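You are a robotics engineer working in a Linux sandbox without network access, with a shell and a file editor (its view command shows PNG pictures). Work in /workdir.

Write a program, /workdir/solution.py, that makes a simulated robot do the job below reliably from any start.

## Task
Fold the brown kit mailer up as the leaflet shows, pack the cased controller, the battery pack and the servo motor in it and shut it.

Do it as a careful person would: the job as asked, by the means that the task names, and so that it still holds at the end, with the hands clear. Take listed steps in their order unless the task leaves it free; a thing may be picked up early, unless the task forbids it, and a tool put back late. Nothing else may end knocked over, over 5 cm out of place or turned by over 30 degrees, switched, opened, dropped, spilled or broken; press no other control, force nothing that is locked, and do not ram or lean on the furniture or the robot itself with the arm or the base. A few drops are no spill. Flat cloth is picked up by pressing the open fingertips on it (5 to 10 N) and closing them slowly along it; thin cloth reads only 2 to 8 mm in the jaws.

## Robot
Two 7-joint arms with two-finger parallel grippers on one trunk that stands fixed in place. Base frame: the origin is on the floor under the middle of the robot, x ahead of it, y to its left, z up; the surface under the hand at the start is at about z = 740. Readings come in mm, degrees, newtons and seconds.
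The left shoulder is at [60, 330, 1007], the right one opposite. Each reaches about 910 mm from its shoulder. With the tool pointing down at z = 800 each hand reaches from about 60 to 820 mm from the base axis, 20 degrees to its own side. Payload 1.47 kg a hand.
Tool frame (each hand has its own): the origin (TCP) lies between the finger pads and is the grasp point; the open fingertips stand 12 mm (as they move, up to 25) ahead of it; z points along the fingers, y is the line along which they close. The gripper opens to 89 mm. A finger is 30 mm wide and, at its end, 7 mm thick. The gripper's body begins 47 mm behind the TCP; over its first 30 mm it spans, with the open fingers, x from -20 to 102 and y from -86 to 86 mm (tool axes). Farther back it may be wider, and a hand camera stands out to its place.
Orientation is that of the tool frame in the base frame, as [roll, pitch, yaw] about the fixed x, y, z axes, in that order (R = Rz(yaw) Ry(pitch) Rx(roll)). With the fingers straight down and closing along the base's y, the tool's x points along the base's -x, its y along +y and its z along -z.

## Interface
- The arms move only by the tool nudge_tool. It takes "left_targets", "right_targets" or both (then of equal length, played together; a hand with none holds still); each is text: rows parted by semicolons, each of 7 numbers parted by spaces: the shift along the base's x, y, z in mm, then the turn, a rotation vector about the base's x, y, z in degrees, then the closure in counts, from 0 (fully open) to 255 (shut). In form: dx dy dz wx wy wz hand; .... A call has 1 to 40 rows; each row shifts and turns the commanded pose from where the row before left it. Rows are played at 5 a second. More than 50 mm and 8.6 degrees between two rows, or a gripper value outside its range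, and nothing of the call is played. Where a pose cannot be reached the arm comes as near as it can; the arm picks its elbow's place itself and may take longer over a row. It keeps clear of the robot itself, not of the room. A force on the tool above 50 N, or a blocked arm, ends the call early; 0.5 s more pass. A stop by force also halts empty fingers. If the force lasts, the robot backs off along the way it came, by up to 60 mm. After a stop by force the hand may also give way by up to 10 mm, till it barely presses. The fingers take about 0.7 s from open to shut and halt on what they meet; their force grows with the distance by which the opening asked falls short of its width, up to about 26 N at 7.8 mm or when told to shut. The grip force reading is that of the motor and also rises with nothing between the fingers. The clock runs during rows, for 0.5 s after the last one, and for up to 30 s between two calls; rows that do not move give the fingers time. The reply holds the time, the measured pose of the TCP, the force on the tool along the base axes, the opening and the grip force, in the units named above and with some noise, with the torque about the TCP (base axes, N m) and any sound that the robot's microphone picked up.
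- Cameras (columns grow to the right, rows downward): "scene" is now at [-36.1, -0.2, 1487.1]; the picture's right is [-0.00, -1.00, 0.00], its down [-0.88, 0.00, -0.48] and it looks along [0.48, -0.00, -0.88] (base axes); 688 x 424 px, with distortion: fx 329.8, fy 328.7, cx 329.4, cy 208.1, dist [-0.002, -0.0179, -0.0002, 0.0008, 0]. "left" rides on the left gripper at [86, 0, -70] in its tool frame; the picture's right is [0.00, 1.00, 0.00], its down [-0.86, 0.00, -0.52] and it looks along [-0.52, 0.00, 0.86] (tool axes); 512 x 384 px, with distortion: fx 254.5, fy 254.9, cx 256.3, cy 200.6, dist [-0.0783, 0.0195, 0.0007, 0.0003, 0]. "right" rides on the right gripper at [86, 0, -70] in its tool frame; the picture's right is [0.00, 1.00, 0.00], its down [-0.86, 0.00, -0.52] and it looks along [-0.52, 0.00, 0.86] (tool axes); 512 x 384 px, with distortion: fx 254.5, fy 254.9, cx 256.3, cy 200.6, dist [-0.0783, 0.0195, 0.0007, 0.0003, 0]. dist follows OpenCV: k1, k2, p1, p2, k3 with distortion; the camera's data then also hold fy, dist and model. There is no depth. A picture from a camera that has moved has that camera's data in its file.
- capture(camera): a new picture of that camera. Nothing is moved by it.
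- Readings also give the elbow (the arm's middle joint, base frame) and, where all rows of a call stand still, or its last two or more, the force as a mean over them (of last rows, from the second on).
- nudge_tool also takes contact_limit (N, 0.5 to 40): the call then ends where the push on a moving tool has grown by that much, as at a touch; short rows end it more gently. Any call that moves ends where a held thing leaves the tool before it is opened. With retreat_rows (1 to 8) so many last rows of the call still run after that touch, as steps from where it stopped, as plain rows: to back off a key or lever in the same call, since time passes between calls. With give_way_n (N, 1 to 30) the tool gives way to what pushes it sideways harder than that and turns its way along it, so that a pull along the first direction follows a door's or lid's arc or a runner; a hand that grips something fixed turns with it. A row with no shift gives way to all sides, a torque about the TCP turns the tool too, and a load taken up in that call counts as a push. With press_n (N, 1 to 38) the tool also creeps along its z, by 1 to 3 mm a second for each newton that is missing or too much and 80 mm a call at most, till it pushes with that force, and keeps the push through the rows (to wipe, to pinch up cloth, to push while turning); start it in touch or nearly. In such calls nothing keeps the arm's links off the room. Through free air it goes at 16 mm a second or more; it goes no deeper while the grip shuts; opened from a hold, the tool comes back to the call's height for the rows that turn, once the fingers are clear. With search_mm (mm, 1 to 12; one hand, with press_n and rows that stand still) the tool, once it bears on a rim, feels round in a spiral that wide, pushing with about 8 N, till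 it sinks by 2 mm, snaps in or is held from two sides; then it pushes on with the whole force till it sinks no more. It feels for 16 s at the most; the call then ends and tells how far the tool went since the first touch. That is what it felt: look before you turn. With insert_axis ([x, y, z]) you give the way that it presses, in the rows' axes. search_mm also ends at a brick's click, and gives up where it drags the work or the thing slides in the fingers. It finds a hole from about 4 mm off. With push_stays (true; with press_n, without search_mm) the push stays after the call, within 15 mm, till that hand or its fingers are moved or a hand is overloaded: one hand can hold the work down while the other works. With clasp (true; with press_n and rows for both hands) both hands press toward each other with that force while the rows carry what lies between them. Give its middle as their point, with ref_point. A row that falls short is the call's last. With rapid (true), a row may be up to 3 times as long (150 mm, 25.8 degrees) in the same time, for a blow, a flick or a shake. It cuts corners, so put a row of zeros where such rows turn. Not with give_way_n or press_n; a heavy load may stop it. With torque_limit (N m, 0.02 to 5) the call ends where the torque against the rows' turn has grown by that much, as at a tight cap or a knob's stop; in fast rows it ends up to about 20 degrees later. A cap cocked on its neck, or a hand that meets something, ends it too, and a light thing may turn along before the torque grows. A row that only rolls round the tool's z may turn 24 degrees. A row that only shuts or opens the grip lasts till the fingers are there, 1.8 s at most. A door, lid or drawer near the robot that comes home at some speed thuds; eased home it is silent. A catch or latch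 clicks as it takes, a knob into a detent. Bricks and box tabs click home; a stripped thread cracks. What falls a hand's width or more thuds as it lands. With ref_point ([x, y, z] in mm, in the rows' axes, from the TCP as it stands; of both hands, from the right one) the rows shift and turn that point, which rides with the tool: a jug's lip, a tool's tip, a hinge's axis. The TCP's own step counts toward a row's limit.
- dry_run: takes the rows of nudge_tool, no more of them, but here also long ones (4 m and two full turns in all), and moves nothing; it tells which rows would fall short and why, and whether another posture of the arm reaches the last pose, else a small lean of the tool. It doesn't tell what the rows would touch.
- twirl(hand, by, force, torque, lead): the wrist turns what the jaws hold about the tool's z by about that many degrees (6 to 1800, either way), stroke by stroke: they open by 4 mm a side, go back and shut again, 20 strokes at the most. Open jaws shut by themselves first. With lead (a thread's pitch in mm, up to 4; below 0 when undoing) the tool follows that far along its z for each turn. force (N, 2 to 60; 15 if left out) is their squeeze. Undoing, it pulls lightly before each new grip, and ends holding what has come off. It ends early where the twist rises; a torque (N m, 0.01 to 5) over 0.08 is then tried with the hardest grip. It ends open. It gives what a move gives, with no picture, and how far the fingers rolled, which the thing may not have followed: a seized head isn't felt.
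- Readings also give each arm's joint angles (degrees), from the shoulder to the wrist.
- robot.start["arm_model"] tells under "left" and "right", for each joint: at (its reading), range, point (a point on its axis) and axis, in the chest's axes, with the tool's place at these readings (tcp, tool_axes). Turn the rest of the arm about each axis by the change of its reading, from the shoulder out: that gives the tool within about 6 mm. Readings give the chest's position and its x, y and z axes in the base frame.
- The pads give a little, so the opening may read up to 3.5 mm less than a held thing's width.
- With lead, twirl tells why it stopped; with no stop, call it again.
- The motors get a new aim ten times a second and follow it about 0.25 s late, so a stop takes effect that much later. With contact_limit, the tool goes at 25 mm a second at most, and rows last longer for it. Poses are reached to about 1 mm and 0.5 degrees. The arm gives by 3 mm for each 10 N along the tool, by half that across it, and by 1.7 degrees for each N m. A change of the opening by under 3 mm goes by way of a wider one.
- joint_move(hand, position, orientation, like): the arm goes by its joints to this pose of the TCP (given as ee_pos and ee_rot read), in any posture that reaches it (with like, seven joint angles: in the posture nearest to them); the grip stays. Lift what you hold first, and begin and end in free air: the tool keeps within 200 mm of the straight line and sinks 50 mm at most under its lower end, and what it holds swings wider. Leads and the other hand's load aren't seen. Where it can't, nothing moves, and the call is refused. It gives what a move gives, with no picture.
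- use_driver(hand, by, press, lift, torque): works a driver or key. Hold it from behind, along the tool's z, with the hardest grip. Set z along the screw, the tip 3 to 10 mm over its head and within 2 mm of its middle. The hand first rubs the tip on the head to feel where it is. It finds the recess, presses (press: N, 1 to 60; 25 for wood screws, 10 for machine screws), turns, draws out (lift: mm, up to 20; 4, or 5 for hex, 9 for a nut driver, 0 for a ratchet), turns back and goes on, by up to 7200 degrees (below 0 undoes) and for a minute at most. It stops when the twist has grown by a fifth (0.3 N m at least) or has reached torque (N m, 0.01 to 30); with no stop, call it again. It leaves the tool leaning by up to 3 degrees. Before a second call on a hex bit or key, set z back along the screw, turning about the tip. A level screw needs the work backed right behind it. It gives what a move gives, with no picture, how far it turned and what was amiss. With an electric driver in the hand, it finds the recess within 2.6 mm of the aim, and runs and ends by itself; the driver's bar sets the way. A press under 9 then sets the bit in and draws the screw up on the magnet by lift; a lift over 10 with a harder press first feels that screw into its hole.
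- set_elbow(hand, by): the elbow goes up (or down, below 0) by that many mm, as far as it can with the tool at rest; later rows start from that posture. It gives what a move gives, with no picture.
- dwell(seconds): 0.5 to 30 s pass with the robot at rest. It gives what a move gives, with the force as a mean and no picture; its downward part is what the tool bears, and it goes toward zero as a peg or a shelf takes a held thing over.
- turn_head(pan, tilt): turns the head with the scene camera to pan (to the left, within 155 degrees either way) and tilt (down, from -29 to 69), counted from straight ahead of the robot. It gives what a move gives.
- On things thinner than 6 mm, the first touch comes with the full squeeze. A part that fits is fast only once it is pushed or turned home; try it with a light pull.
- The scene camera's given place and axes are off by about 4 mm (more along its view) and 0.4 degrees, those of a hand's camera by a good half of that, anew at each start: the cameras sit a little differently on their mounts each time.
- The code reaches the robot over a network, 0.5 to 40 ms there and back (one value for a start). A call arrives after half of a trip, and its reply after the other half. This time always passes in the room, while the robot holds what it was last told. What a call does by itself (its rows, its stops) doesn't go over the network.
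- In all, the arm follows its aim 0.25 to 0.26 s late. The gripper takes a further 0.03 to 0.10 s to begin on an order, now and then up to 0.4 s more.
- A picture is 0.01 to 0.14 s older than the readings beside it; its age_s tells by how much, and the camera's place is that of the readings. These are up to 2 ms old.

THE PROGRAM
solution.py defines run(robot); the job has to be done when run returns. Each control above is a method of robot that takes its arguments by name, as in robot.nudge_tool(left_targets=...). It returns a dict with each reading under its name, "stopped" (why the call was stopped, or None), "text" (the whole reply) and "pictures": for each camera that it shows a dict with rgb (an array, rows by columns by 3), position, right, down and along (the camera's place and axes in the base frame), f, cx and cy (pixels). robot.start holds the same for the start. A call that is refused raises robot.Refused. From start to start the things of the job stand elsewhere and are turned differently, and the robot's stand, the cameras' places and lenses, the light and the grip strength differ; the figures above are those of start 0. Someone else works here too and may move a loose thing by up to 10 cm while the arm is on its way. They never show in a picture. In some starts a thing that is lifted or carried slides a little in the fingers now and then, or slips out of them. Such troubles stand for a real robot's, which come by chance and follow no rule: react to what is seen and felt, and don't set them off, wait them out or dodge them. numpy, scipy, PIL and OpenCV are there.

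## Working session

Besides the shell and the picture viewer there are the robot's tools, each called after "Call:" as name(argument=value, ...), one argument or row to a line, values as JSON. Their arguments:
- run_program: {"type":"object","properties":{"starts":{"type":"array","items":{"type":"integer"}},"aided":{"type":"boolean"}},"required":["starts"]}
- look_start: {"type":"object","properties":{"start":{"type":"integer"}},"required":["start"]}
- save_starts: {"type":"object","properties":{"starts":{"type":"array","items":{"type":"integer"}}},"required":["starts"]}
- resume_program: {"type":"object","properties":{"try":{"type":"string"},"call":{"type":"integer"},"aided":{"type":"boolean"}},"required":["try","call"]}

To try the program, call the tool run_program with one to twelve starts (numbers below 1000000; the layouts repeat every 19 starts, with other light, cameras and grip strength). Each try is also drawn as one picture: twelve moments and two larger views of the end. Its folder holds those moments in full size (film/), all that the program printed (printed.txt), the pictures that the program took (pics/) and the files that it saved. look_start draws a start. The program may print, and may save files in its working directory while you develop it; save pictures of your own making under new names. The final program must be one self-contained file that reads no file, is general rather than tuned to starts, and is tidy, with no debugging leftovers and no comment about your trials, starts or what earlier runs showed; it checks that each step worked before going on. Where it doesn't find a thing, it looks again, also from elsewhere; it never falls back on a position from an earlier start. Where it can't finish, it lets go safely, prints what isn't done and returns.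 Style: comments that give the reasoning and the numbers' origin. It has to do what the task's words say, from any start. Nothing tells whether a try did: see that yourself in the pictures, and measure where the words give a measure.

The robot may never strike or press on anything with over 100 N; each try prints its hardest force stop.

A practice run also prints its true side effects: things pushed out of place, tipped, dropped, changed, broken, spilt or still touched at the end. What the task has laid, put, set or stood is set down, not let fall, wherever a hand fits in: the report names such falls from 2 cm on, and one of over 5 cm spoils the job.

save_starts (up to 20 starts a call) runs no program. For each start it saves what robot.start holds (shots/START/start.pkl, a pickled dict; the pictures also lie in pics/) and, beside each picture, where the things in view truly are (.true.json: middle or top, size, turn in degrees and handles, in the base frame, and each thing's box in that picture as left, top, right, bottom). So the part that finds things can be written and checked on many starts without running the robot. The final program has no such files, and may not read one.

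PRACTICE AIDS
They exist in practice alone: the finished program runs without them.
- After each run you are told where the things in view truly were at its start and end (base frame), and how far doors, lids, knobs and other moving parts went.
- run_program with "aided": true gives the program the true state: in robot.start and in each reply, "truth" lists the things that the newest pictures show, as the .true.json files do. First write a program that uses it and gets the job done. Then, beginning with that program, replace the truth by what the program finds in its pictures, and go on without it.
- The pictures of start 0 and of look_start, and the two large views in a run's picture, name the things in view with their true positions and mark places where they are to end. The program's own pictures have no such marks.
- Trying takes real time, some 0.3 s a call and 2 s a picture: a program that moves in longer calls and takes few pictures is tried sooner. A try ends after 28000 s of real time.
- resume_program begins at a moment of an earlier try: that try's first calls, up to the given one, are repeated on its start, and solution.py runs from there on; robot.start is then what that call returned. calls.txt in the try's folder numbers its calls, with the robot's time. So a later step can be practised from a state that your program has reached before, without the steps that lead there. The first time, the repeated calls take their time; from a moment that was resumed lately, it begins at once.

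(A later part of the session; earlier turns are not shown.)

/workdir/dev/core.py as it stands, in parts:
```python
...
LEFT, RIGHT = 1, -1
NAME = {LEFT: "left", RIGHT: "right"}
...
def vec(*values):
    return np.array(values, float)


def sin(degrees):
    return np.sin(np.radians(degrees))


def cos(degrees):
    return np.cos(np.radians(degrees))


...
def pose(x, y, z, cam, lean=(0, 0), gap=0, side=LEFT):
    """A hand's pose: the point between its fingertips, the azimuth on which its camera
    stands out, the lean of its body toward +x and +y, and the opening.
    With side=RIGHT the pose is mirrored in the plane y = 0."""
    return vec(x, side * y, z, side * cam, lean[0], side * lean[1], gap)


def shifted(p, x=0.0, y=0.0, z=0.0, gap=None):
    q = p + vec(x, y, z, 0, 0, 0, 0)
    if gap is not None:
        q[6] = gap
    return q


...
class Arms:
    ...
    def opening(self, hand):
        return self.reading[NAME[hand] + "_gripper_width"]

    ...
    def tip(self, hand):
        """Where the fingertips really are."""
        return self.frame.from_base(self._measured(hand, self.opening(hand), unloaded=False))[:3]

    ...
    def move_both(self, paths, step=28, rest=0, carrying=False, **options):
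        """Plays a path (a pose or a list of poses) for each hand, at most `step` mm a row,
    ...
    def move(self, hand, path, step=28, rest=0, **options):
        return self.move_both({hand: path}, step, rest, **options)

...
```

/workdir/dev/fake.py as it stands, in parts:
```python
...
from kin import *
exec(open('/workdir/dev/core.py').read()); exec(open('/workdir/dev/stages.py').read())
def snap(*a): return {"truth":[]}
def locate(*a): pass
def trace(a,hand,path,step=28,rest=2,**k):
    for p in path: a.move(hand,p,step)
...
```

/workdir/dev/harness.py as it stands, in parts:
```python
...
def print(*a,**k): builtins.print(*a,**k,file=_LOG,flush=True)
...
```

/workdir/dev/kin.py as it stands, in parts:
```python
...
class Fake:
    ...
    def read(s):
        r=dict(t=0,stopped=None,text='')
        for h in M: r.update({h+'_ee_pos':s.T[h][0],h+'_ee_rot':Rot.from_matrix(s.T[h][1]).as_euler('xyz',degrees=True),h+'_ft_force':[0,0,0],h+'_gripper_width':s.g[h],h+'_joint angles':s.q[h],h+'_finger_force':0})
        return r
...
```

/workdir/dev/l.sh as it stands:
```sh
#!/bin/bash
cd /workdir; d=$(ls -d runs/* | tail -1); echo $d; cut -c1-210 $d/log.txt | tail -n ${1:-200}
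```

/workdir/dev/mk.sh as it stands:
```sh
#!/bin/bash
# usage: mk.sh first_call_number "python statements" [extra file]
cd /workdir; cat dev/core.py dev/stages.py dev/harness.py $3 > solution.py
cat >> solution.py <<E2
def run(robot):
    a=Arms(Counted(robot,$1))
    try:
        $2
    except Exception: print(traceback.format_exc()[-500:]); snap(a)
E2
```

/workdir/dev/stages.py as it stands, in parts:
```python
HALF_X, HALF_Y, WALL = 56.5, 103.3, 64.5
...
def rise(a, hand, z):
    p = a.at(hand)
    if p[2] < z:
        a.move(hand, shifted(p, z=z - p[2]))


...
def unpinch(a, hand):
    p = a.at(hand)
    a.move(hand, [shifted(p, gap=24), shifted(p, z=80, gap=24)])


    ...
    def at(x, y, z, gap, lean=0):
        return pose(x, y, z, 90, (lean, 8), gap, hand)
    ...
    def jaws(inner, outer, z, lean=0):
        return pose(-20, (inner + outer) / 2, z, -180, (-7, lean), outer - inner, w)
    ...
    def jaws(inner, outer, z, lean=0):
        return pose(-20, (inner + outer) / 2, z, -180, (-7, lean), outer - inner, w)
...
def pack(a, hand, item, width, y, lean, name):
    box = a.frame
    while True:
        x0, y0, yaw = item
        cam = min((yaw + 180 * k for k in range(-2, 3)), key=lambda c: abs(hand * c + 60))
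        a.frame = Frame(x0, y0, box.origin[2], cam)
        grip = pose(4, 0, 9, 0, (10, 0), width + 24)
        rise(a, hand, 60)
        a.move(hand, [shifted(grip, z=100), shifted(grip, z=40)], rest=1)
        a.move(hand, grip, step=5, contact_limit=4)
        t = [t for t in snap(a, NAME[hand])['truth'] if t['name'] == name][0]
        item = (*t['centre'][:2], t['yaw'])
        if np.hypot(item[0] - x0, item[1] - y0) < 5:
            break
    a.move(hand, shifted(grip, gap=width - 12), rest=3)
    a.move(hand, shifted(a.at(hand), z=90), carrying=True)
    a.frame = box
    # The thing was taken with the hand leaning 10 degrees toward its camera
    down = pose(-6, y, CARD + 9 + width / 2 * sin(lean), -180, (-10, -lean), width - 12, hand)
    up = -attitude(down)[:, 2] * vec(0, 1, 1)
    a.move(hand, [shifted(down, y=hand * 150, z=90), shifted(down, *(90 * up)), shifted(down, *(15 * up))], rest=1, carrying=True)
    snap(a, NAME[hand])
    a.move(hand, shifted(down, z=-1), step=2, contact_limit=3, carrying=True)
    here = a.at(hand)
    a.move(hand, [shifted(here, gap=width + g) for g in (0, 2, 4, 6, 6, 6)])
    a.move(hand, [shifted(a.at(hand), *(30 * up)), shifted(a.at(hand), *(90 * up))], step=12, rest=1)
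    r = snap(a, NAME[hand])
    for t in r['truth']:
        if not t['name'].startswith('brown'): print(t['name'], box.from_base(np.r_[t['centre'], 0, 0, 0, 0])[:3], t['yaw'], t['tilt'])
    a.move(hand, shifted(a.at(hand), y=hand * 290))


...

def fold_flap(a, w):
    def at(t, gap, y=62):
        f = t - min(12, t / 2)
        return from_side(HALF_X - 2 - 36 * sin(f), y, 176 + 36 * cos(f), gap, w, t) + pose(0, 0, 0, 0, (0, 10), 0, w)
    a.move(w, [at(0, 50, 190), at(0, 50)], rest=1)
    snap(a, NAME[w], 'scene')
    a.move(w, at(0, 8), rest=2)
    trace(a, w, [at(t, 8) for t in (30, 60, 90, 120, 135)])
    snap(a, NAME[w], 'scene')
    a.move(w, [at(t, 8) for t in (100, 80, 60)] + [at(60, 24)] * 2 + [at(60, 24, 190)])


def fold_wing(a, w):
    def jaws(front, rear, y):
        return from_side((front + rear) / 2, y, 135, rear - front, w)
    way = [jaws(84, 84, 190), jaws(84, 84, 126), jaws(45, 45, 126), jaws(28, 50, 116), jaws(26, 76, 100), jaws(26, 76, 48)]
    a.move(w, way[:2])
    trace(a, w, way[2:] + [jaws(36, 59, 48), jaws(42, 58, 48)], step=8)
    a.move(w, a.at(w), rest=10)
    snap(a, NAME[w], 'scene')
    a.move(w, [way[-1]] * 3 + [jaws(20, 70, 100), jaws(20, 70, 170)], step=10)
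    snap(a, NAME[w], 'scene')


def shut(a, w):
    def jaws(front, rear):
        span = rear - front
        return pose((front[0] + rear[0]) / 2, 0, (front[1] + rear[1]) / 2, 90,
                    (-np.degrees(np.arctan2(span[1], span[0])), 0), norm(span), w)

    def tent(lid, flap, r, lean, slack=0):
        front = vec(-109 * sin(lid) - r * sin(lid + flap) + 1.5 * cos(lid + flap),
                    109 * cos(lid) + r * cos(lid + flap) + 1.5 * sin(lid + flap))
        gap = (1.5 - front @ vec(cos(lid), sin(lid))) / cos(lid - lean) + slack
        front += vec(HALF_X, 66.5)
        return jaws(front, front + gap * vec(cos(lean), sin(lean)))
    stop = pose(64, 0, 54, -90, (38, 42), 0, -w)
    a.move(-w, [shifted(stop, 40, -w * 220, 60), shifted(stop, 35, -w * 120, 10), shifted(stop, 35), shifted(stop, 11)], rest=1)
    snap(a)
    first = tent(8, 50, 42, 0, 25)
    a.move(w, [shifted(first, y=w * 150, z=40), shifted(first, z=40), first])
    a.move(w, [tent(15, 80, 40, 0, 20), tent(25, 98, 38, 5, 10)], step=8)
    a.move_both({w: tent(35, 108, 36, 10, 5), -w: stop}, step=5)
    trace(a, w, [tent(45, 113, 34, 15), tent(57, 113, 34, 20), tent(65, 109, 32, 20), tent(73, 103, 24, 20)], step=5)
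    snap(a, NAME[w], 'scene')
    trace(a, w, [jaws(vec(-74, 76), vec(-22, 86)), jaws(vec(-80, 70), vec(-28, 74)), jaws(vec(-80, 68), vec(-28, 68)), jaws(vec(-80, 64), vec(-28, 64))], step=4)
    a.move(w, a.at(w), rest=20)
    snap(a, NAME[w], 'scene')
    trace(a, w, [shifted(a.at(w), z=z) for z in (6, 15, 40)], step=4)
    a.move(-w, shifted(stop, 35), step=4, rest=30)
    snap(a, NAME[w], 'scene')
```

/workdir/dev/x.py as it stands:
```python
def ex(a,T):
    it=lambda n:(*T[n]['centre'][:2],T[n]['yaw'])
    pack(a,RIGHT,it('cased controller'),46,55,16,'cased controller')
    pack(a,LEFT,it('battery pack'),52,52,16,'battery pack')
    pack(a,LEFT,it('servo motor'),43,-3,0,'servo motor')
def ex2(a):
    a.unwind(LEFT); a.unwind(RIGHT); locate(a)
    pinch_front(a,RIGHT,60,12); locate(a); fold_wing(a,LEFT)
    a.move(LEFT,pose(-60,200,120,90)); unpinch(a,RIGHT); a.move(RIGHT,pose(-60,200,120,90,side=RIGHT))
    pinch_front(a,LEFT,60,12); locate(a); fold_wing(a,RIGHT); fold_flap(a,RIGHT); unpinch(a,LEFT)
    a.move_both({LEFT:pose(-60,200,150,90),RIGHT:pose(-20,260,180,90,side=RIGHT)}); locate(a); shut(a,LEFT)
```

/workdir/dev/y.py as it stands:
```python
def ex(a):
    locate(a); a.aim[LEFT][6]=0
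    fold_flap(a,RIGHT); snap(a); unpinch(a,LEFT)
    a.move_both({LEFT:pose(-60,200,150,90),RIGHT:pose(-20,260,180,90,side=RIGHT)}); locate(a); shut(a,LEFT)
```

Call:
resume_program(
  try="044_start7",
  call=273,
  aided=true,
)

```text
start 7: the program ran to its end; ended at 579 s after 26 calls; force stops 0; side effects: kit box lid is still touched; kit box flap is still touched; picture: runs/046_start7/film.png
truly, at the start (base frame, mm): brown kit mailer middle [438.0, 65.0, 741.0], turned -101.0 degrees; cased controller middle [336.0, -272.0, 749.0], turned -2.0 degrees; brown kit mailer inside top [442.0, 65.0, 743.0], turned -101.0 degrees; battery pack middle [576.0, 412.0, 748.0], turned -126.0 degrees; servo motor middle [629.0, 313.0, 750.0], turned -18.0 degrees; brown kit mailer right wall top middle [406.0, -103.0, 741.0], turned to 0.0 degrees (shut 90.0, open 0.0); brown kit mailer right inner wall middle [400.0, -138.0, 741.0], turned to 0.0 degrees (shut 90.0, open 0.0); brown kit mailer right outer wall middle [413.0, -68.0, 741.0], turned to -0.0 degrees (shut 90.0, open 0.0); brown kit mailer right back ear middle [501.0, -74.0, 741.0], turned to 0.0 degrees (shut 90.0, open 0.0); brown kit mailer right front ear middle [329.0, -41.0, 741.0], turned to -0.0 degrees (shut 90.0, open 0.0); brown kit mailer right lid wing middle [590.0, -82.0, 741.0], turned to 0.0 degrees (shut 90.0, open 0.0); brown kit mailer left inner wall middle [477.0, 269.0, 741.0], turned to 0.0 degrees (shut 90.0, open 0.0); brown kit mailer left wall top middle [471.0, 234.0, 741.0], turned to 0.0 degrees (shut 90.0, open 0.0); brown kit mailer back wall middle [526.0, 49.0, 741.0], turned to -0.0 degrees (shut 90.0, open 0.0); brown kit mailer left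 outer wall middle [464.0, 199.0, 741.0], turned to -0.0 degrees (shut 90.0, open 0.0); brown kit mailer left front ear middle [376.0, 205.0, 741.0], turned to -0.0 degrees (shut 90.0, open 0.0)
truly, at the end (base frame, mm): brown kit mailer middle [450.0, -4.0, 741.0], turned -92.0 degrees; cased controller middle [451.0, -67.0, 752.0], turned 178.0 degrees; battery pack middle [455.0, 58.0, 751.0], turned 177.0 degrees; brown kit mailer tuck flap middle [385.0, -1.0, 871.0], turned to -24.0 degrees (shut 90.0, open 0.0); brown kit mailer back wall middle [506.0, -6.0, 774.0], turned to 90.8 degrees (shut 90.0, open 0.0); brown kit mailer lid middle [455.0, -4.0, 828.0], turned to 66.0 degrees (shut 90.0, open 0.0); brown kit mailer front wall middle [394.0, -1.0, 774.0], turned to 91.0 degrees (shut 90.0, open 0.0); brown kit mailer right lid wing middle [441.0, -95.0, 806.0], turned to 91.5 degrees (shut 90.0, open 0.0); brown kit mailer left lid wing middle [449.0, 87.0, 806.0], turned to 92.8 degrees (shut 90.0, open 0.0); brown kit mailer right wall top middle [446.0, -104.0, 807.0], turned to 81.7 degrees (shut 90.0, open 0.0); brown kit mailer left wall top middle [454.0, 97.0, 807.0], turned to 81.0 degrees (shut 90.0, open 0.0); brown kit mailer left front ear middle [423.0, 98.0, 772.0], turned to 89.5 degrees (shut 90.0, open 0.0); brown kit mailer left inner wall middle [454.0, 93.0, 776.0], turned to 98.3 degrees (shut 90.0, open 0.0); brown kit mailer right outer wall middle [445.0, -107.0, 774.0], turned to 89.6 degrees (shut 90.0, open 0.0); brown kit mailer left outer wall middle [454.0, 100.0, 774.0], turned to 89.6 degrees (shut 90.0, open 0.0); leaflet middle [837.0, 80.0, 873.0], turned -91.0 degrees
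truly, parts that move: brown kit mailer right wall top turns from 90 (shut) to 0 (open) degrees: 0 at the start, 0 to 81.7 on the way, 81.7 at the end; brown kit mailer right inner wall turns from 90 (shut) to 0 (open) degrees: 0 at the start, 0 to 97.7 on the way, 97.6 at the end; brown kit mailer right outer wall turns from 90 (shut) to 0 (open) degrees: -0 at the start, -0 to 89.6 on the way, 89.6 at the end; brown kit mailer right back ear turns from 90 (shut) to 0 (open) degrees: 0 at the start, 0 to 89.9 on the way, 89.5 at the end; brown kit mailer right front ear turns from 90 (shut) to 0 (open) degrees: -0 at the start, -0 to -0 on the way, -0 at the end; brown kit mailer right lid wing turns from 90 (shut) to 0 (open) degrees: 0 at the start, 0 to 91.5 on the way, 91.5 at the end; brown kit mailer left inner wall turns from 90 (shut) to 0 (open) degrees: 0 at the start, 0 to 98.3 on the way, 98.3 at the end; brown kit mailer left wall top turns from 90 (shut) to 0 (open) degrees: 0 at the start, 0 to 81 on the way, 81 at the end
```

```bash
cd /workdir; dev/l.sh
```

```text
runs/046_start7
274 snap scene tk=49 lbe=90 rbe=90 lo=90 lt=81 li=98 ro=90 rt=82 ri=98 lw=94 rw=92 box(447 -4 741 y-1 t0)
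275 t540 shut r(73 0 53) F(0.9 -0.5 -0.2) B=83 lid=8 
276 snap scene B=83 lid=8 tk=49 lbe=90 rbe=90 lt=81 ro=90 rt=82 ri=98 lw=94 rw=92 box(447 -4 741 y-1 t0)
277 t543 shut l(35 -4 196) F(-0.6 -0.7 -0.4)  
278 t546 shut l(3 -3 154) F(-3.7 1.5 11.1) w55.3 lid=35 tk=22 box(447 -5 742 y-1 t0) 
279 t548 shut l(-11 -5 142) F(-13.5 1.4 20.4) w49.5 r(73 -1 54) F(9.8 2.0 -3.6) F=91 lid=47 tk=8 box(447 -6 742 y0 t0) 
280 t549 trace l(-19 -4 122) F(-9.8 0.5 11.8) w40.3 B=85 lid=53 tk=-6 box(448 -6 742 y-1 t0) 
281 t551 trace l(-26 -4 100) F(-9.6 -0.8 7.9) w42.9 B=86 lid=71 tk=-34 box(450 -7 741 y-1 t0) 
282 t552 trace l(-30 -3 89) F(-5.4 -1.0 4.5) lid=77 tk=-43 box(449 -6 741 y-2 t0) 
283 t554 trace l(-34 -3 81) F(-5.1 1.4 4.0) B=87 lid=81 tk=-45 
284 snap left F=91 B=87 lid=81 tk=-45 lfe=90 rbe=90 lt=81 rt=82 ri=98 lw=94 rw=92 box(449 -6 741 y-2 t0)
285 snap scene F=91 B=87 lid=81 tk=-46 lfe=90 rbe=90 lt=81 li=98 ro=90 rt=82 ri=98 lw=94 rw=92 box(449 -6 741 y-2 t0)
286 t556 trace l(-48 -2 82) F(-0.1 -1.1 3.4) B=89 lid=76 tk=-38 box(448 -5 741 y-2 t0) 
287 t557 trace l(-53 -3 76) F(0.0 -0.7 4.4) w53.4 B=91 lid=82 tk=-48 box(449 -5 741 y-1 t0) stopped in row 5 (left hand): the held thing left the tool; the comman
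288 t559 trace l(-54 -2 69) F(-3.0 -2.4 4.4) w53.4 lid=88 tk=-57 
289 t560 trace l(-54 -2 68) F(-4.9 -0.7 11.5) w53.9  
290 t564 shut l(-54 -2 68) F(-4.5 -0.8 11.3) w53.9  
291 snap left F=91 B=91 lid=88 tk=-56 lfe=90 rbe=90 lt=81 li=98 ro=90 rt=82 ri=98 lw=94 rw=92 box(449 -5 741 y-1 t0)
292 snap scene F=91 B=91 lid=88 tk=-56 lfe=90 rbe=90 lo=90 lt=81 li=98 ro=90 rt=82 ri=98 lw=94 rw=92 box(449 -5 741 y-1 t0)
293 t566 trace l(-54 -1 69) F(-3.4 -1.3 2.8) tk=-57 box(449 -4 741 y-2 t0) 
295 t568 trace l(-55 -0 78) F(-3.7 0.3 2.1) lid=83 tk=-48 box(450 -4 741 y-2 t0) 
296 t570 trace l(-54 1 104) F(-0.3 0.7 1.0) lid=66 tk=-24 
297 t578 shut r(101 -0 53) F(0.1 0.0 0.0) lw=93 
298 snap left F=91 B=91 lid=66 tk=-24 lfe=90 rbe=90 lo=90 lt=81 li=98 ro=90 rt=82 ri=98 lw=93 rw=92 box(450 -4 741 y-2 t0)
299 snap scene F=91 B=91 lid=66 tk=-24 lfe=90 rbe=90 lo=90 lt=81 li=98 ro=90 rt=82 lw=93 rw=92 box(450 -4 741 y-2 t0)
```

```bash
cd /workdir; python3 - <<'E'
s=open('dev/stages.py').read()
old=s[s.index("def fold_flap("):s.index("def fold_wing(")]
new='''def on_flap(hand, roll, gap, y=62):
    bend = roll - min(12, roll / 2)
    return pose(HALF_X - 2 - 36 * sin(bend), y, 176 + 36 * cos(bend), 90 - roll, (0, 90), gap, hand)


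def fold_flap(a, w):
    a.move(w, [on_flap(w, 0, 50, 190), on_flap(w, 0, 50)], rest=1)
    a.move(w, [on_flap(w, 0, 8)] * 3 + [on_flap(w, t, 8) for t in (30, 60, 90)])


'''
s=s.replace(old,new)
old=s[s.index("    a.move(-w, [shifted(stop, 40"):s.index("    a.move_both({w: tent(35")]
new='''    first = tent(0, 77, 39, 0, 25)
    rise(a, w, 110)
    a.move(w, [pose(-110, 60, 130, 90, side=w), shifted(first, -130, w * 30, 45), shifted(first, z=45), shifted(first, z=2)], rest=1)
    snap(a, NAME[w], 'scene')
    a.move(-w, [on_flap(-w, 90, 20)] * 2 + [on_flap(-w, 90, 20, 150)], step=15)
    trace(a, w, [tent(10, 90, 38, 0, 18), tent(25, 100, 38, 5, 10)], step=8)
    a.move(-w, [shifted(stop, 40, -w * 200, 60), shifted(stop, 35, -w * 120, 10), shifted(stop, 35), shifted(stop, 11)], rest=1)
'''
s=s.replace(old,new)
open('dev/stages.py','w').write(s)
open('dev/y.py','w').write('''def ex(a):
    locate(a); a.aim[LEFT][6]=0
    fold_flap(a,RIGHT); unpinch(a,LEFT); shut(a,LEFT)
''')
E
python3 dev/fake.py "[7]" "exec(open('dev/y.py').read()); a.frame=Frame(449,-3,740,-1); pinch_front(a,LEFT,60,12); fold_wing(a,RIGHT); ex(a)"; dev/mk.sh 256 "ex(a)" dev/y.py
```

```text
7 [449.  -3.] -1 clear 51 finger-finger ex:3 | J7 168 ex:3 | J4 70..144 J6 22..103 J5 91 J2 56 
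```

Call:
resume_program(
  try="043_start7",
  call=256,
  aided=true,
)

```text
start 7: the program ran to its end; ended at 566 s after 32 calls; force stops 0; side effects: none; picture: runs/047_start7/film.png
truly, at the start (base frame, mm): brown kit mailer middle [438.0, 65.0, 741.0], turned -101.0 degrees; cased controller middle [336.0, -272.0, 749.0], turned -2.0 degrees; brown kit mailer inside top [442.0, 65.0, 743.0], turned -101.0 degrees; battery pack middle [576.0, 412.0, 748.0], turned -126.0 degrees; servo motor middle [629.0, 313.0, 750.0], turned -18.0 degrees; brown kit mailer right wall top middle [406.0, -103.0, 741.0], turned to 0.0 degrees (shut 90.0, open 0.0); brown kit mailer right inner wall middle [400.0, -138.0, 741.0], turned to 0.0 degrees (shut 90.0, open 0.0); brown kit mailer right outer wall middle [413.0, -68.0, 741.0], turned to -0.0 degrees (shut 90.0, open 0.0); brown kit mailer right back ear middle [501.0, -74.0, 741.0], turned to 0.0 degrees (shut 90.0, open 0.0); brown kit mailer right front ear middle [329.0, -41.0, 741.0], turned to -0.0 degrees (shut 90.0, open 0.0); brown kit mailer right lid wing middle [590.0, -82.0, 741.0], turned to 0.0 degrees (shut 90.0, open 0.0); brown kit mailer left inner wall middle [477.0, 269.0, 741.0], turned to 0.0 degrees (shut 90.0, open 0.0); brown kit mailer left wall top middle [471.0, 234.0, 741.0], turned to 0.0 degrees (shut 90.0, open 0.0); brown kit mailer back wall middle [526.0, 49.0, 741.0], turned to -0.0 degrees (shut 90.0, open 0.0); brown kit mailer left outer wall middle [464.0, 199.0, 741.0], turned to -0.0 degrees (shut 90.0, open 0.0); brown kit mailer left front ear middle [376.0, 205.0, 741.0], turned to -0.0 degrees (shut 90.0, open 0.0)
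truly, at the end (base frame, mm): brown kit mailer middle [426.0, -8.0, 741.0], turned -92.0 degrees; brown kit mailer lid middle [427.0, -8.0, 816.0], turned to 78.9 degrees (shut 90.0, open 0.0); brown kit mailer tuck flap middle [372.0, -7.0, 796.0], turned to 98.0 degrees (shut 90.0, open 0.0); brown kit mailer back wall middle [482.0, -10.0, 774.0], turned to 91.2 degrees (shut 90.0, open 0.0); brown kit mailer front wall middle [368.0, -7.0, 774.0], turned to 87.1 degrees (shut 90.0, open 0.0); brown kit mailer left lid wing middle [425.0, 82.0, 792.0], turned to 94.4 degrees (shut 90.0, open 0.0); brown kit mailer left wall top middle [429.0, 92.0, 807.0], turned to 81.0 degrees (shut 90.0, open 0.0); brown kit mailer right lid wing middle [420.0, -99.0, 792.0], turned to 92.1 degrees (shut 90.0, open 0.0); brown kit mailer right wall top middle [423.0, -109.0, 807.0], turned to 83.7 degrees (shut 90.0, open 0.0); brown kit mailer left front ear middle [396.0, 93.0, 774.0], turned to 89.5 degrees (shut 90.0, open 0.0); brown kit mailer left inner wall middle [429.0, 88.0, 776.0], turned to 98.3 degrees (shut 90.0, open 0.0); brown kit mailer left outer wall middle [429.0, 95.0, 774.0], turned to 89.6 degrees (shut 90.0, open 0.0); brown kit mailer right inner wall middle [423.0, -105.0, 775.0], turned to 95.6 degrees (shut 90.0, open 0.0); brown kit mailer right outer wall middle [423.0, -112.0, 774.0], turned to 89.6 degrees (shut 90.0, open 0.0); leaflet middle [837.0, 80.0, 873.0], turned -91.0 degrees
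truly, parts that move: brown kit mailer right wall top turns from 90 (shut) to 0 (open) degrees: 0 at the start, 0 to 83.7 on the way, 83.7 at the end; brown kit mailer right inner wall turns from 90 (shut) to 0 (open) degrees: 0 at the start, 0 to 95.6 on the way, 95.6 at the end; brown kit mailer right outer wall turns from 90 (shut) to 0 (open) degrees: -0 at the start, -0 to 89.6 on the way, 89.6 at the end; brown kit mailer right back ear turns from 90 (shut) to 0 (open) degrees: 0 at the start, 0 to 89.5 on the way, 89.5 at the end; brown kit mailer right front ear turns from 90 (shut) to 0 (open) degrees: -0 at the start, -0 to 89.5 on the way, 89.5 at the end; brown kit mailer right lid wing turns from 90 (shut) to 0 (open) degrees: 0 at the start, 0 to 92.2 on the way, 92.1 at the end; brown kit mailer left inner wall turns from 90 (shut) to 0 (open) degrees: 0 at the start, 0 to 98.4 on the way, 98.3 at the end; brown kit mailer left wall top turns from 90 (shut) to 0 (open) degrees: 0 at the start, 0 to 81 on the way, 81 at the end
```

```bash
cd /workdir; dev/l.sh
```

```text
runs/047_start7
257 snap scene F=90 B=91 lid=-1 rbe=90 lo=90 lt=81 ro=90 rt=84 ri=96 lw=94 rw=92 box(448 -5 742 y-1 t0)
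258 t512 fold_flap r(54 -62 212) F(-1.0 -0.1 0.5) tk=1 rfe=90 
259 t516 fold_flap r(19 -61 184) F(-1.7 1.6 1.1) lid=0 tk=79 box(449 -5 743 y-1 t0) 
260 t517 unpinch l(-59 62 107) F(-1.0 1.7 -1.8) lid=5 tk=77 box(479 -7 748 y-1 t6) 
261 t518 rise l(-58 61 108) F(-1.4 2.7 -3.5) box(480 -7 748 y-2 t6) 
262 t521 shut l(48 -1 189) F(-0.8 0.7 -0.2) lid=7 tk=75 box(482 -7 748 y-1 t6) 
263 snap left F=90 B=91 lid=7 tk=75 lt=81 li=98 ro=90 rt=84 ri=96 lw=94 rw=92 box(482 -7 748 y-1 t6)
264 snap scene F=90 B=91 lid=7 tk=75 lt=81 li=98 ro=90 rt=84 ri=96 lw=94 rw=92 box(482 -7 748 y-1 t6)
265 t524 shut r(19 -151 185) F(0.0 -0.2 0.5) lid=12 tk=60 box(482 -6 744 y-1 t3) 
266 t525 trace l(31 1 169) F(0.1 -1.1 1.9) lid=23 tk=65 box(482 -6 741 y-1 t0) 
267 t528 trace l(6 2 146) F(-0.5 -0.6 2.2) lid=36 tk=67 box(482 -7 741 y-1 t0) 
268 t533 shut r(78 2 56) F(4.0 -0.3 1.3) lid=27 tk=89 box(463 -5 741 y0 t0) 
269 t535 shut l(-7 2 134) F(-0.8 0.4 1.2) r(68 2 58) F(0.9 0.5 -0.7) lid=31 tk=103 box(452 -6 741 y-1 t0) stopped in row 4 (left hand): the held thing left the tool; the comman
270 t537 trace l(-16 -0 119) F(-3.0 1.6 6.1) w39.7 lid=43 tk=107 box(452 -7 741 y-1 t0) 
271 t539 trace l(-24 -1 100) F(-2.2 0.1 3.6) lid=57 
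272 t540 trace l(-25 -1 90) F(-0.9 -0.0 5.0) F=87 lid=62 tk=103 
273 t542 trace l(-30 -1 82) F(1.9 -0.0 2.6) lid=70 tk=102 box(451 -7 741 y-1 t0) 
274 snap left F=87 B=91 lid=70 tk=102 lfe=90 rfe=90 lt=81 rt=84 ri=96 lw=94 rw=92 box(451 -7 741 y-1 t0)
275 snap scene F=87 B=91 lid=70 tk=102 lfe=90 rfe=90 lo=90 lt=81 li=98 ro=90 rt=84 ri=96 lw=94 rw=92 box(451 -7 741 y-1 t0)
276 t544 trace l(-47 -1 81) F(0.7 0.2 2.0) lid=74 tk=101 box(442 -7 741 y-2 t0) 
277 t546 trace l(-51 -0 77) F(2.4 1.0 7.9) lid=79 tk=98 box(440 -7 741 y-2 t0) 
278 t547 trace l(-48 -2 75) F(4.2 1.2 12.5) w54.4 box(434 -8 741 y-2 t0) 
279 t548 trace l(-48 -3 72) F(2.7 0.8 12.7) w55.4 box(429 -9 741 y-2 t0) 
280 t553 shut l(-48 -3 72) F(2.5 0.7 12.7) w55.4 lw=95 
281 snap left F=87 B=91 lid=79 tk=98 lfe=90 lo=90 lt=81 li=98 ro=90 rt=84 ri=96 lw=95 rw=92
282 snap scene F=87 B=91 lid=79 tk=98 lfe=90 lo=90 lt=81 li=98 ro=90 rt=84 ri=96 lw=95 rw=92
283 t555 trace l(-51 -2 74) F(2.4 0.2 6.6)  stopped in row 4 (left hand): the held thing left the tool; the comman
284 t556 trace l(-54 -1 78) F(0.1 -0.7 1.2)  
285 t558 trace l(-55 1 105) F(0.0 -0.1 0.0)  
286 t566 shut r(99 -1 54) F(0.0 0.0 0.0)  
287 snap left F=87 B=91 lid=79 tk=98 lfe=90 lo=90 lt=81 li=98 ro=90 rt=84 ri=96 lw=94 rw=92 box(426 -8 741 y-2 t0)
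288 snap scene F=87 B=91 lid=79 tk=98 lfe=90 lo=90 lt=81 li=98 ro=90 rt=84 ri=96 lw=94 rw=92 box(426 -8 741 y-2 t0)
```

```bash
cd /workdir
python3 - <<'E'
s=open('dev/stages.py').read()
s=s.replace("[on_flap(w, t, 8) for t in (30, 60, 90)])","[on_flap(w, t, 8) for t in (30, 60, 92)], rest=10)\n    a.move(w, [on_flap(w, t, 8) for t in (70, 50)] + [on_flap(w, 50, 24)] * 3 + [on_flap(w, 50, 24, 170)])")
old=s[s.index("    first = tent(0, 77"):s.index("    a.move_both({w: tent(35")]
new='''    first = tent(1, 43, 33, 0, 28)
    rise(a, w, 110)
    a.move(-w, [shifted(stop, 40, -w * 200, 60), shifted(stop, 35, -w * 120, 10), shifted(stop, 35), shifted(stop, 8)], rest=1)
    a.move(w, [pose(-110, 60, 130, 90, side=w), shifted(first, -130, w * 30, 45), shifted(first, z=45), shifted(first, z=2)], rest=1)
    snap(a, NAME[w], 'scene')
    trace(a, w, [tent(4, 60, 35, 0, 25), tent(8, 77, 37, 0, 22), tent(15, 90, 38, 0, 18), tent(25, 100, 38, 5, 10)], step=8)
'''
s=s.replace(old,new)
s=s.replace("[jaws(36, 59, 48), jaws(42, 58, 48)]","[jaws(37.5, 58, 48)]")
s=s.replace("grip = pose(4, 0, 9, 0, (10, 0), width + 24)","z = 9 if lean else 13\n        grip = pose(4, 0, z, 0, (10, 0), width + 24)")
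s=s.replace("CARD + 9 + width / 2","CARD + z + width / 2")
s=s.replace("[shifted(here, gap=width + g) for g in (0, 2, 4, 6, 6, 6)])","shifted(here, gap=a.opening(hand) + (6 if lean else 3.5)), rest=3)")
open('dev/stages.py','w').write(s)
s=open('dev/x.py').read()
s=s.replace("46,55,16","46,55,16").replace("52,52,16","52,53,16")
s=s[:s.index("    a.move_both({LEFT:pose(-60,200,150")]+"    locate(a); shut(a,LEFT)\n"
open('dev/x.py','w').write(s)
E
dev/mk.sh 177 "T=locate(a); ex(a,T); ex2(a)" dev/x.py
```

```text
(no output)
```

Call:
resume_program(
  try="040_start7",
  call=177,
  aided=true,
)

```text
start 7: the program ran to its end; ended at 566 s after 111 calls; force stops 0; side effects: kit box lid is still touched; kit box flap is still touched; picture: runs/048_start7/film.png
truly, at the start (base frame, mm): brown kit mailer middle [438.0, 65.0, 741.0], turned -101.0 degrees; cased controller middle [336.0, -272.0, 749.0], turned -2.0 degrees; brown kit mailer inside top [442.0, 65.0, 743.0], turned -101.0 degrees; battery pack middle [576.0, 412.0, 748.0], turned -126.0 degrees; servo motor middle [629.0, 313.0, 750.0], turned -18.0 degrees; brown kit mailer right wall top middle [406.0, -103.0, 741.0], turned to 0.0 degrees (shut 90.0, open 0.0); brown kit mailer right inner wall middle [400.0, -138.0, 741.0], turned to 0.0 degrees (shut 90.0, open 0.0); brown kit mailer right outer wall middle [413.0, -68.0, 741.0], turned to -0.0 degrees (shut 90.0, open 0.0); brown kit mailer right back ear middle [501.0, -74.0, 741.0], turned to 0.0 degrees (shut 90.0, open 0.0); brown kit mailer right front ear middle [329.0, -41.0, 741.0], turned to -0.0 degrees (shut 90.0, open 0.0); brown kit mailer right lid wing middle [590.0, -82.0, 741.0], turned to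 0.0 degrees (shut 90.0, open 0.0); brown kit mailer left inner wall middle [477.0, 269.0, 741.0], turned to 0.0 degrees (shut 90.0, open 0.0); brown kit mailer left wall top middle [471.0, 234.0, 741.0], turned to 0.0 degrees (shut 90.0, open 0.0); brown kit mailer back wall middle [526.0, 49.0, 741.0], turned to -0.0 degrees (shut 90.0, open 0.0); brown kit mailer left outer wall middle [464.0, 199.0, 741.0], turned to -0.0 degrees (shut 90.0, open 0.0); brown kit mailer left front ear middle [376.0, 205.0, 741.0], turned to -0.0 degrees (shut 90.0, open 0.0)
truly, at the end (base frame, mm): brown kit mailer middle [443.0, -7.0, 741.0], turned -92.0 degrees; brown kit mailer tuck flap middle [372.0, -5.0, 844.0], turned to 47.3 degrees (shut 90.0, open 0.0); brown kit mailer lid middle [448.0, -7.0, 831.0], turned to 62.6 degrees (shut 90.0, open 0.0); brown kit mailer back wall middle [498.0, -9.0, 774.0], turned to 91.2 degrees (shut 90.0, open 0.0); brown kit mailer front wall middle [387.0, -5.0, 774.0], turned to 90.8 degrees (shut 90.0, open 0.0); brown kit mailer right lid wing middle [435.0, -99.0, 809.0], turned to 89.3 degrees (shut 90.0, open 0.0); brown kit mailer left lid wing middle [441.0, 85.0, 809.0], turned to 89.6 degrees (shut 90.0, open 0.0); brown kit mailer right wall top middle [439.0, -107.0, 807.0], turned to 83.7 degrees (shut 90.0, open 0.0); brown kit mailer left wall top middle [446.0, 93.0, 807.0], turned to 80.9 degrees (shut 90.0, open 0.0); brown kit mailer left inner wall middle [446.0, 89.0, 776.0], turned to 98.4 degrees (shut 90.0, open 0.0); brown kit mailer right outer wall middle [439.0, -110.0, 774.0], turned to 89.6 degrees (shut 90.0, open 0.0); brown kit mailer left outer wall middle [446.0, 97.0, 774.0], turned to 89.6 degrees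 (shut 90.0, open 0.0); leaflet middle [837.0, 80.0, 873.0], turned -91.0 degrees
truly, parts that move: brown kit mailer right wall top turns from 90 (shut) to 0 (open) degrees: 0 at the start, 0 to 83.7 on the way, 83.7 at the end; brown kit mailer right inner wall turns from 90 (shut) to 0 (open) degrees: 0 at the start, 0 to 95.6 on the way, 95.6 at the end; brown kit mailer right outer wall turns from 90 (shut) to 0 (open) degrees: -0 at the start, -0 to 89.6 on the way, 89.6 at the end; brown kit mailer right back ear turns from 90 (shut) to 0 (open) degrees: 0 at the start, 0 to 0 on the way, 0 at the end; brown kit mailer right front ear turns from 90 (shut) to 0 (open) degrees: -0 at the start, -0 to 89.5 on the way, 89.5 at the end; brown kit mailer right lid wing turns from 90 (shut) to 0 (open) degrees: 0 at the start, 0 to 158.2 on the way, 89.3 at the end; brown kit mailer left inner wall turns from 90 (shut) to 0 (open) degrees: 0 at the start, 0 to 98.6 on the way, 98.4 at the end; brown kit mailer left wall top turns from 90 (shut) to 0 (open) degrees: 0 at the start, 0 to 80.9 on the way, 80.9 at the end
```

```bash
cd /workdir; dev/l.sh | grep -v "snap" | cut -c1-150
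```

```text
runs/048_start7
179 t371 pack r(5 1 49) F(-1.0 -0.1 0.6) F=90 B=88 
180 t373 pack r(3 -1 9) F(0.1 0.0 0.3)  
182 t374 rise r(-16 91 61) F(-0.4 -0.4 -0.4)  
183 t376 pack r(3 -0 49) F(-0.3 0.7 -0.4)  
184 t378 pack r(4 -1 8) F(-1.0 0.1 0.3)  
186 t380 pack r(4 0 9) F(0.1 0.3 0.0) w45.8  
187 t381 pack r(4 -0 100) F(-0.5 0.5 -0.1) w45.8  
188 t388 pack r(-7 -48 33) F(0.5 0.5 -0.2) w45.8  
190 t391 pack r(-5 -56 18) F(-0.8 -0.1 -1.0) w45.8  
191 t392 pack r(-4 -57 17) F(-0.3 -0.1 -0.3) box(449 -5 741 y-1 t0) 
192 t394 pack r(-4 -32 103) F(0.1 0.4 -0.6)  
cased controller [ -2. -59.  12.] 178.0 0
battery pack [119.7 417.2   8. ] -126.0 0
servo motor [174.5 319.1  10. ] -18.0 0
194 t397 pack r(-7 -322 105) F(0.2 -0.5 -0.2)  
195 t402 pack l(4 -2 48) F(0.1 0.2 0.5)  
196 t404 pack l(5 1 9) F(0.1 -0.9 0.6)  
198 t405 pack l(4 1 12) F(-0.2 0.2 -0.0) w52.1  
199 t407 pack l(3 3 102) F(-0.9 -0.3 -1.0) w52.1  
200 t411 pack l(-7 46 35) F(-0.2 1.2 -1.3) w52.1  
202 t413 pack l(-6 50 20) F(0.2 -0.3 1.2) w52.1  stopped in row 8 (left hand): the force on the tool changed by as much
203 t415 pack l(-6 51 20) F(0.3 -0.2 -0.0)  
204 t417 pack l(-6 27 106) F(0.5 -0.6 -0.8)  
cased controller [ -2. -59.  12.] 178.0 0
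battery pack [-2.9 51.  11. ] -179.0 0
servo motor [174.5 319.1  10. ] -18.0 0
206 t420 pack l(-7 316 104) F(0.5 0.2 0.0)  
207 t426 pack l(4 -1 51) F(-0.8 0.6 -0.5)  
208 t428 pack l(5 -0 13) F(-0.1 -0.3 -0.5)  
210 t429 pack l(5 1 14) F(0.2 -0.0 -0.1) w43.0  
211 t430 pack l(5 1 106) F(0.1 0.0 -0.9) w43.0  
212 t437 pack l(-4 -5 33) F(-0.4 0.5 -0.9) w43.0  
214 t440 pack l(-8 -2 17) F(-0.0 0.9 -0.7) w43.0  
215 t441 pack l(-8 -2 16) F(0.1 -0.6 0.1)  
216 t443 pack l(-8 -3 104) F(1.2 0.0 0.6)  
cased controller [ -2. -59.  12.] 178.0 0
battery pack [-2. 55. 11.] 178.0 0
servo motor [-3.  -2.1 13. ] 179.0 0
218 t446 pack l(-7 288 104) F(0.4 -0.2 1.3)  
222 t457 pinch_fron r(-57 -61 27) F(-0.5 -0.2 0.4)  
223 t458 pinch_fron r(-56 -61 26) F(0.3 0.2 0.4) w3.2 box(450 -5 742 y-1 t0) 
225 t463 fold_wing l(85 125 136) F(-0.5 0.5 0.3) box(449 -5 742 y-1 t0) 
226 t465 trace l(47 127 136) F(1.9 0.2 -0.2) B=91 lw=12 box(448 -5 742 y0 t0) 
227 t466 trace l(40 117 134) F(1.8 1.5 -0.7) F=90 lw=40 box(449 -5 742 y0 t1) 
228 t468 trace l(52 101 135) F(0.8 2.8 -0.3) lid=4 lw=72 box(451 -7 742 y-1 t0) 
229 t470 trace l(51 48 134) F(-0.3 1.1 0.3) lid=-2 lw=147 box(450 -6 742 y-1 t0) 
230 t471 trace l(48 47 135) F(-0.5 -0.3 0.1) lw=159 
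231 t474 fold_wing l(48 48 135) F(-0.3 0.0 -0.3)  
234 t477 fold_wing l(45 171 135) F(-0.5 0.8 -0.2) lid=-1 lw=90 
237 t480 ex2 l(-61 201 120) F(0.3 -0.5 -0.1) box(449 -6 742 y-1 t0) 
238 t482 unpinch r(-59 -60 109) F(-0.4 -0.4 1.1) box(450 -6 741 y-1 t0) 
239 t483 ex2 r(-58 -200 122) F(0.2 0.9 -0.7)  
240 t486 pinch_fron l(-56 62 27) F(0.1 0.7 0.9)  
241 t487 pinch_fron l(-56 62 27) F(-1.8 -1.6 0.3) w2.7 box(450 -6 742 y-1 t0) 
243 t490 fold_wing r(84 -126 134) F(-0.7 0.2 0.5) box(450 -5 742 y-1 t0) 
244 t492 trace r(48 -127 135) F(2.2 -0.6 -0.5) lid=4 rw=16 box(448 -7 742 y-2 t0) 
245 t493 trace r(42 -117 135) F(1.7 -1.0 -0.3) rw=43 box(449 -6 742 y-2 t0) 
246 t495 trace r(52 -102 135) F(1.0 -2.5 -0.3) rw=73 box(451 -5 742 y-1 t0) 
247 t497 trace r(52 -48 136) F(-0.5 -0.9 0.1) lid=-2 rw=146 
248 t498 trace r(48 -49 135) F(-0.6 0.3 0.2) rw=158 box(450 -6 742 y-1 t0) 
249 t501 fold_wing r(48 -49 135) F(-0.1 -0.2 -0.3)  
252 t505 fold_wing r(44 -171 135) F(0.7 0.3 0.3) rw=89 
255 t507 fold_flap r(53 -63 210) F(0.2 0.4 -0.1)  
256 t513 fold_flap r(20 -60 184) F(-1.6 0.9 0.0) w10.5 lid=-0 tk=77 box(451 -6 742 y-1 t0) 
257 t516 fold_flap r(34 -169 209) F(0.9 0.3 -0.3) lid=-1 tk=39 box(450 -6 742 y-1 t0) 
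258 t518 unpinch l(-57 64 105) F(0.3 0.2 -0.1) box(450 -6 741 y-1 t0) 
260 t518 rise l(-57 62 109) F(-0.3 0.4 0.8)  
261 t525 shut r(73 1 55) F(1.1 1.0 0.0)  
262 t528 shut l(59 2 203) F(0.5 -0.2 0.5) lid=2 tk=42 
265 t530 trace l(45 -1 192) F(-0.3 0.2 2.0) lid=8 tk=52 
266 t531 trace l(33 -1 180) F(-0.0 0.4 3.6) lid=13 tk=65 
267 t533 trace l(19 -1 166) F(-1.0 -1.6 4.5) lid=20 tk=76 
268 t535 trace l(3 -2 148) F(-1.6 0.4 4.0) lid=33 tk=81 box(458 -7 741 y-1 t0) 
269 t536 shut l(-8 -2 135) F(-2.7 0.1 5.3) w46.2 r(67 -1 56) F(4.2 -0.8 1.9) lid=39 tk=96 box(454 -7 741 y-2 t0) 
270 t538 trace l(-18 -1 120) F(-3.4 -0.2 3.8) w39.8 lid=47 tk=102 
271 t540 trace l(-25 -2 101) F(-4.6 -0.1 4.7) lid=58 
272 t541 trace l(-29 -2 90) F(-4.5 -0.1 3.7) w47.1 lid=65 tk=96 
273 t542 trace l(-32 -1 85) F(-1.6 -0.8 6.0) w44.9 F=91 lid=68 tk=94 
276 t544 trace l(-49 -2 82) F(0.2 -0.3 2.0) lid=74 tk=58 box(446 -7 741 y-1 t0) 
277 t546 trace l(-54 0 73) F(0.8 0.3 1.9) lid=83 tk=56 box(443 -7 741 y-2 t0) 
278 t547 trace l(-53 -1 71) F(-0.0 0.8 4.3) lid=86 tk=53 
279 t548 trace l(-51 -1 69) F(1.8 1.7 7.8) tk=49 
280 t553 shut l(-51 -1 69) F(1.7 1.5 7.9) tk=47 
283 t554 trace l(-54 -1 71) F(-1.0 -1.2 2.5)  
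284 t556 trace l(-53 -0 80) F(0.6 0.3 1.3) lid=80 
285 t558 trace l(-54 -0 105) F(-0.1 -0.1 -0.3) lid=63 
286 t566 shut r(99 2 54) F(0.1 0.0 0.0)  
```

```bash
cd /workdir; python3 - <<'E'
s=open('dev/stages.py').read()
old=s[s.index("    trace(a, w, [tent(4, 60"):s.index("    snap(a, NAME[w], 'scene')\n    trace(a, w, [jaws(vec(-74")]
new='''    a.move(-w, stop, step=4)
    trace(a, w, [tent(4, 60, 35, 0, 25), tent(8, 77, 37, 0, 22), tent(15, 90, 38, 0, 18), tent(25, 102, 38, 5, 10), tent(35, 110, 38, 10, 5), tent(43, 114, 36, 15)], step=8)
    slack = a.tip(-w)[0] - 63 + a.at(w)[0] - a.tip(w)[0]
    print(slack)
    trace(a, w, [shifted(p, slack) for p in (tent(47, 114, 36, 17), tent(57, 114, 35, 20), tent(65, 111, 32, 20), tent(73, 104, 24, 20))], step=5)
'''
s=s.replace(old,new).replace("stop = pose(64,","stop = pose(62,").replace("first = tent(1, 43,","first = tent(1, 42,")
open('dev/stages.py','w').write(s)
E
dev/mk.sh 259 "locate(a); shut(a,LEFT)"
```

```text
(no output)
```

Call:
resume_program(
  try="048_start7",
  call=259,
  aided=true,
)

```text
start 7: the program ran to its end; ended at 569 s after 32 calls; force stops 0; side effects: none; picture: runs/049_start7/film.png
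truly, at the start (base frame, mm): brown kit mailer middle [438.0, 65.0, 741.0], turned -101.0 degrees; cased controller middle [336.0, -272.0, 749.0], turned -2.0 degrees; brown kit mailer inside top [442.0, 65.0, 743.0], turned -101.0 degrees; battery pack middle [576.0, 412.0, 748.0], turned -126.0 degrees; servo motor middle [629.0, 313.0, 750.0], turned -18.0 degrees; brown kit mailer right wall top middle [406.0, -103.0, 741.0], turned to 0.0 degrees (shut 90.0, open 0.0); brown kit mailer right inner wall middle [400.0, -138.0, 741.0], turned to 0.0 degrees (shut 90.0, open 0.0); brown kit mailer right outer wall middle [413.0, -68.0, 741.0], turned to -0.0 degrees (shut 90.0, open 0.0); brown kit mailer right back ear middle [501.0, -74.0, 741.0], turned to 0.0 degrees (shut 90.0, open 0.0); brown kit mailer right front ear middle [329.0, -41.0, 741.0], turned to -0.0 degrees (shut 90.0, open 0.0); brown kit mailer right lid wing middle [590.0, -82.0, 741.0], turned to 0.0 degrees (shut 90.0, open 0.0); brown kit mailer left inner wall middle [477.0, 269.0, 741.0], turned to 0.0 degrees (shut 90.0, open 0.0); brown kit mailer left wall top middle [471.0, 234.0, 741.0], turned to 0.0 degrees (shut 90.0, open 0.0); brown kit mailer back wall middle [526.0, 49.0, 741.0], turned to -0.0 degrees (shut 90.0, open 0.0); brown kit mailer left outer wall middle [464.0, 199.0, 741.0], turned to -0.0 degrees (shut 90.0, open 0.0); brown kit mailer left front ear middle [376.0, 205.0, 741.0], turned to -0.0 degrees (shut 90.0, open 0.0)
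truly, at the end (base frame, mm): brown kit mailer middle [438.0, -6.0, 741.0], turned -91.0 degrees; brown kit mailer lid middle [438.0, -6.0, 805.0], turned to 90.7 degrees (shut 90.0, open 0.0); brown kit mailer back wall middle [494.0, -7.0, 774.0], turned to 91.2 degrees (shut 90.0, open 0.0); brown kit mailer tuck flap middle [384.0, -5.0, 774.0], turned to 88.9 degrees (shut 90.0, open 0.0); brown kit mailer front wall middle [381.0, -5.0, 774.0], turned to 89.2 degrees (shut 90.0, open 0.0); brown kit mailer left wall top middle [439.0, 94.0, 807.0], turned to 80.9 degrees (shut 90.0, open 0.0); brown kit mailer right wall top middle [436.0, -106.0, 807.0], turned to 83.7 degrees (shut 90.0, open 0.0); brown kit mailer left lid wing middle [440.0, 86.0, 781.0], turned to 89.6 degrees (shut 90.0, open 0.0); brown kit mailer left front ear middle [408.0, 95.0, 773.0], turned to 89.5 degrees (shut 90.0, open 0.0); brown kit mailer left inner wall middle [439.0, 90.0, 776.0], turned to 98.4 degrees (shut 90.0, open 0.0); brown kit mailer right inner wall middle [436.0, -103.0, 775.0], turned to 95.6 degrees (shut 90.0, open 0.0); brown kit mailer left outer wall middle [439.0, 97.0, 774.0], turned to 89.6 degrees (shut 90.0, open 0.0); brown kit mailer right outer wall middle [436.0, -110.0, 774.0], turned to 89.6 degrees (shut 90.0, open 0.0); leaflet middle [837.0, 80.0, 873.0], turned -91.0 degrees
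truly, parts that move: brown kit mailer right wall top turns from 90 (shut) to 0 (open) degrees: 0 at the start, 0 to 83.7 on the way, 83.7 at the end; brown kit mailer right inner wall turns from 90 (shut) to 0 (open) degrees: 0 at the start, 0 to 95.6 on the way, 95.6 at the end; brown kit mailer right outer wall turns from 90 (shut) to 0 (open) degrees: -0 at the start, -0 to 89.6 on the way, 89.6 at the end; brown kit mailer right back ear turns from 90 (shut) to 0 (open) degrees: 0 at the start, 0 to 0 on the way, 0 at the end; brown kit mailer right front ear turns from 90 (shut) to 0 (open) degrees: -0 at the start, -0 to 89.5 on the way, 89.5 at the end; brown kit mailer right lid wing turns from 90 (shut) to 0 (open) degrees: 0 at the start, 0 to 158.2 on the way, 89.3 at the end; brown kit mailer left inner wall turns from 90 (shut) to 0 (open) degrees: 0 at the start, 0 to 98.6 on the way, 98.4 at the end; brown kit mailer left wall top turns from 90 (shut) to 0 (open) degrees: 0 at the start, 0 to 80.9 on the way, 80.9 at the end
```

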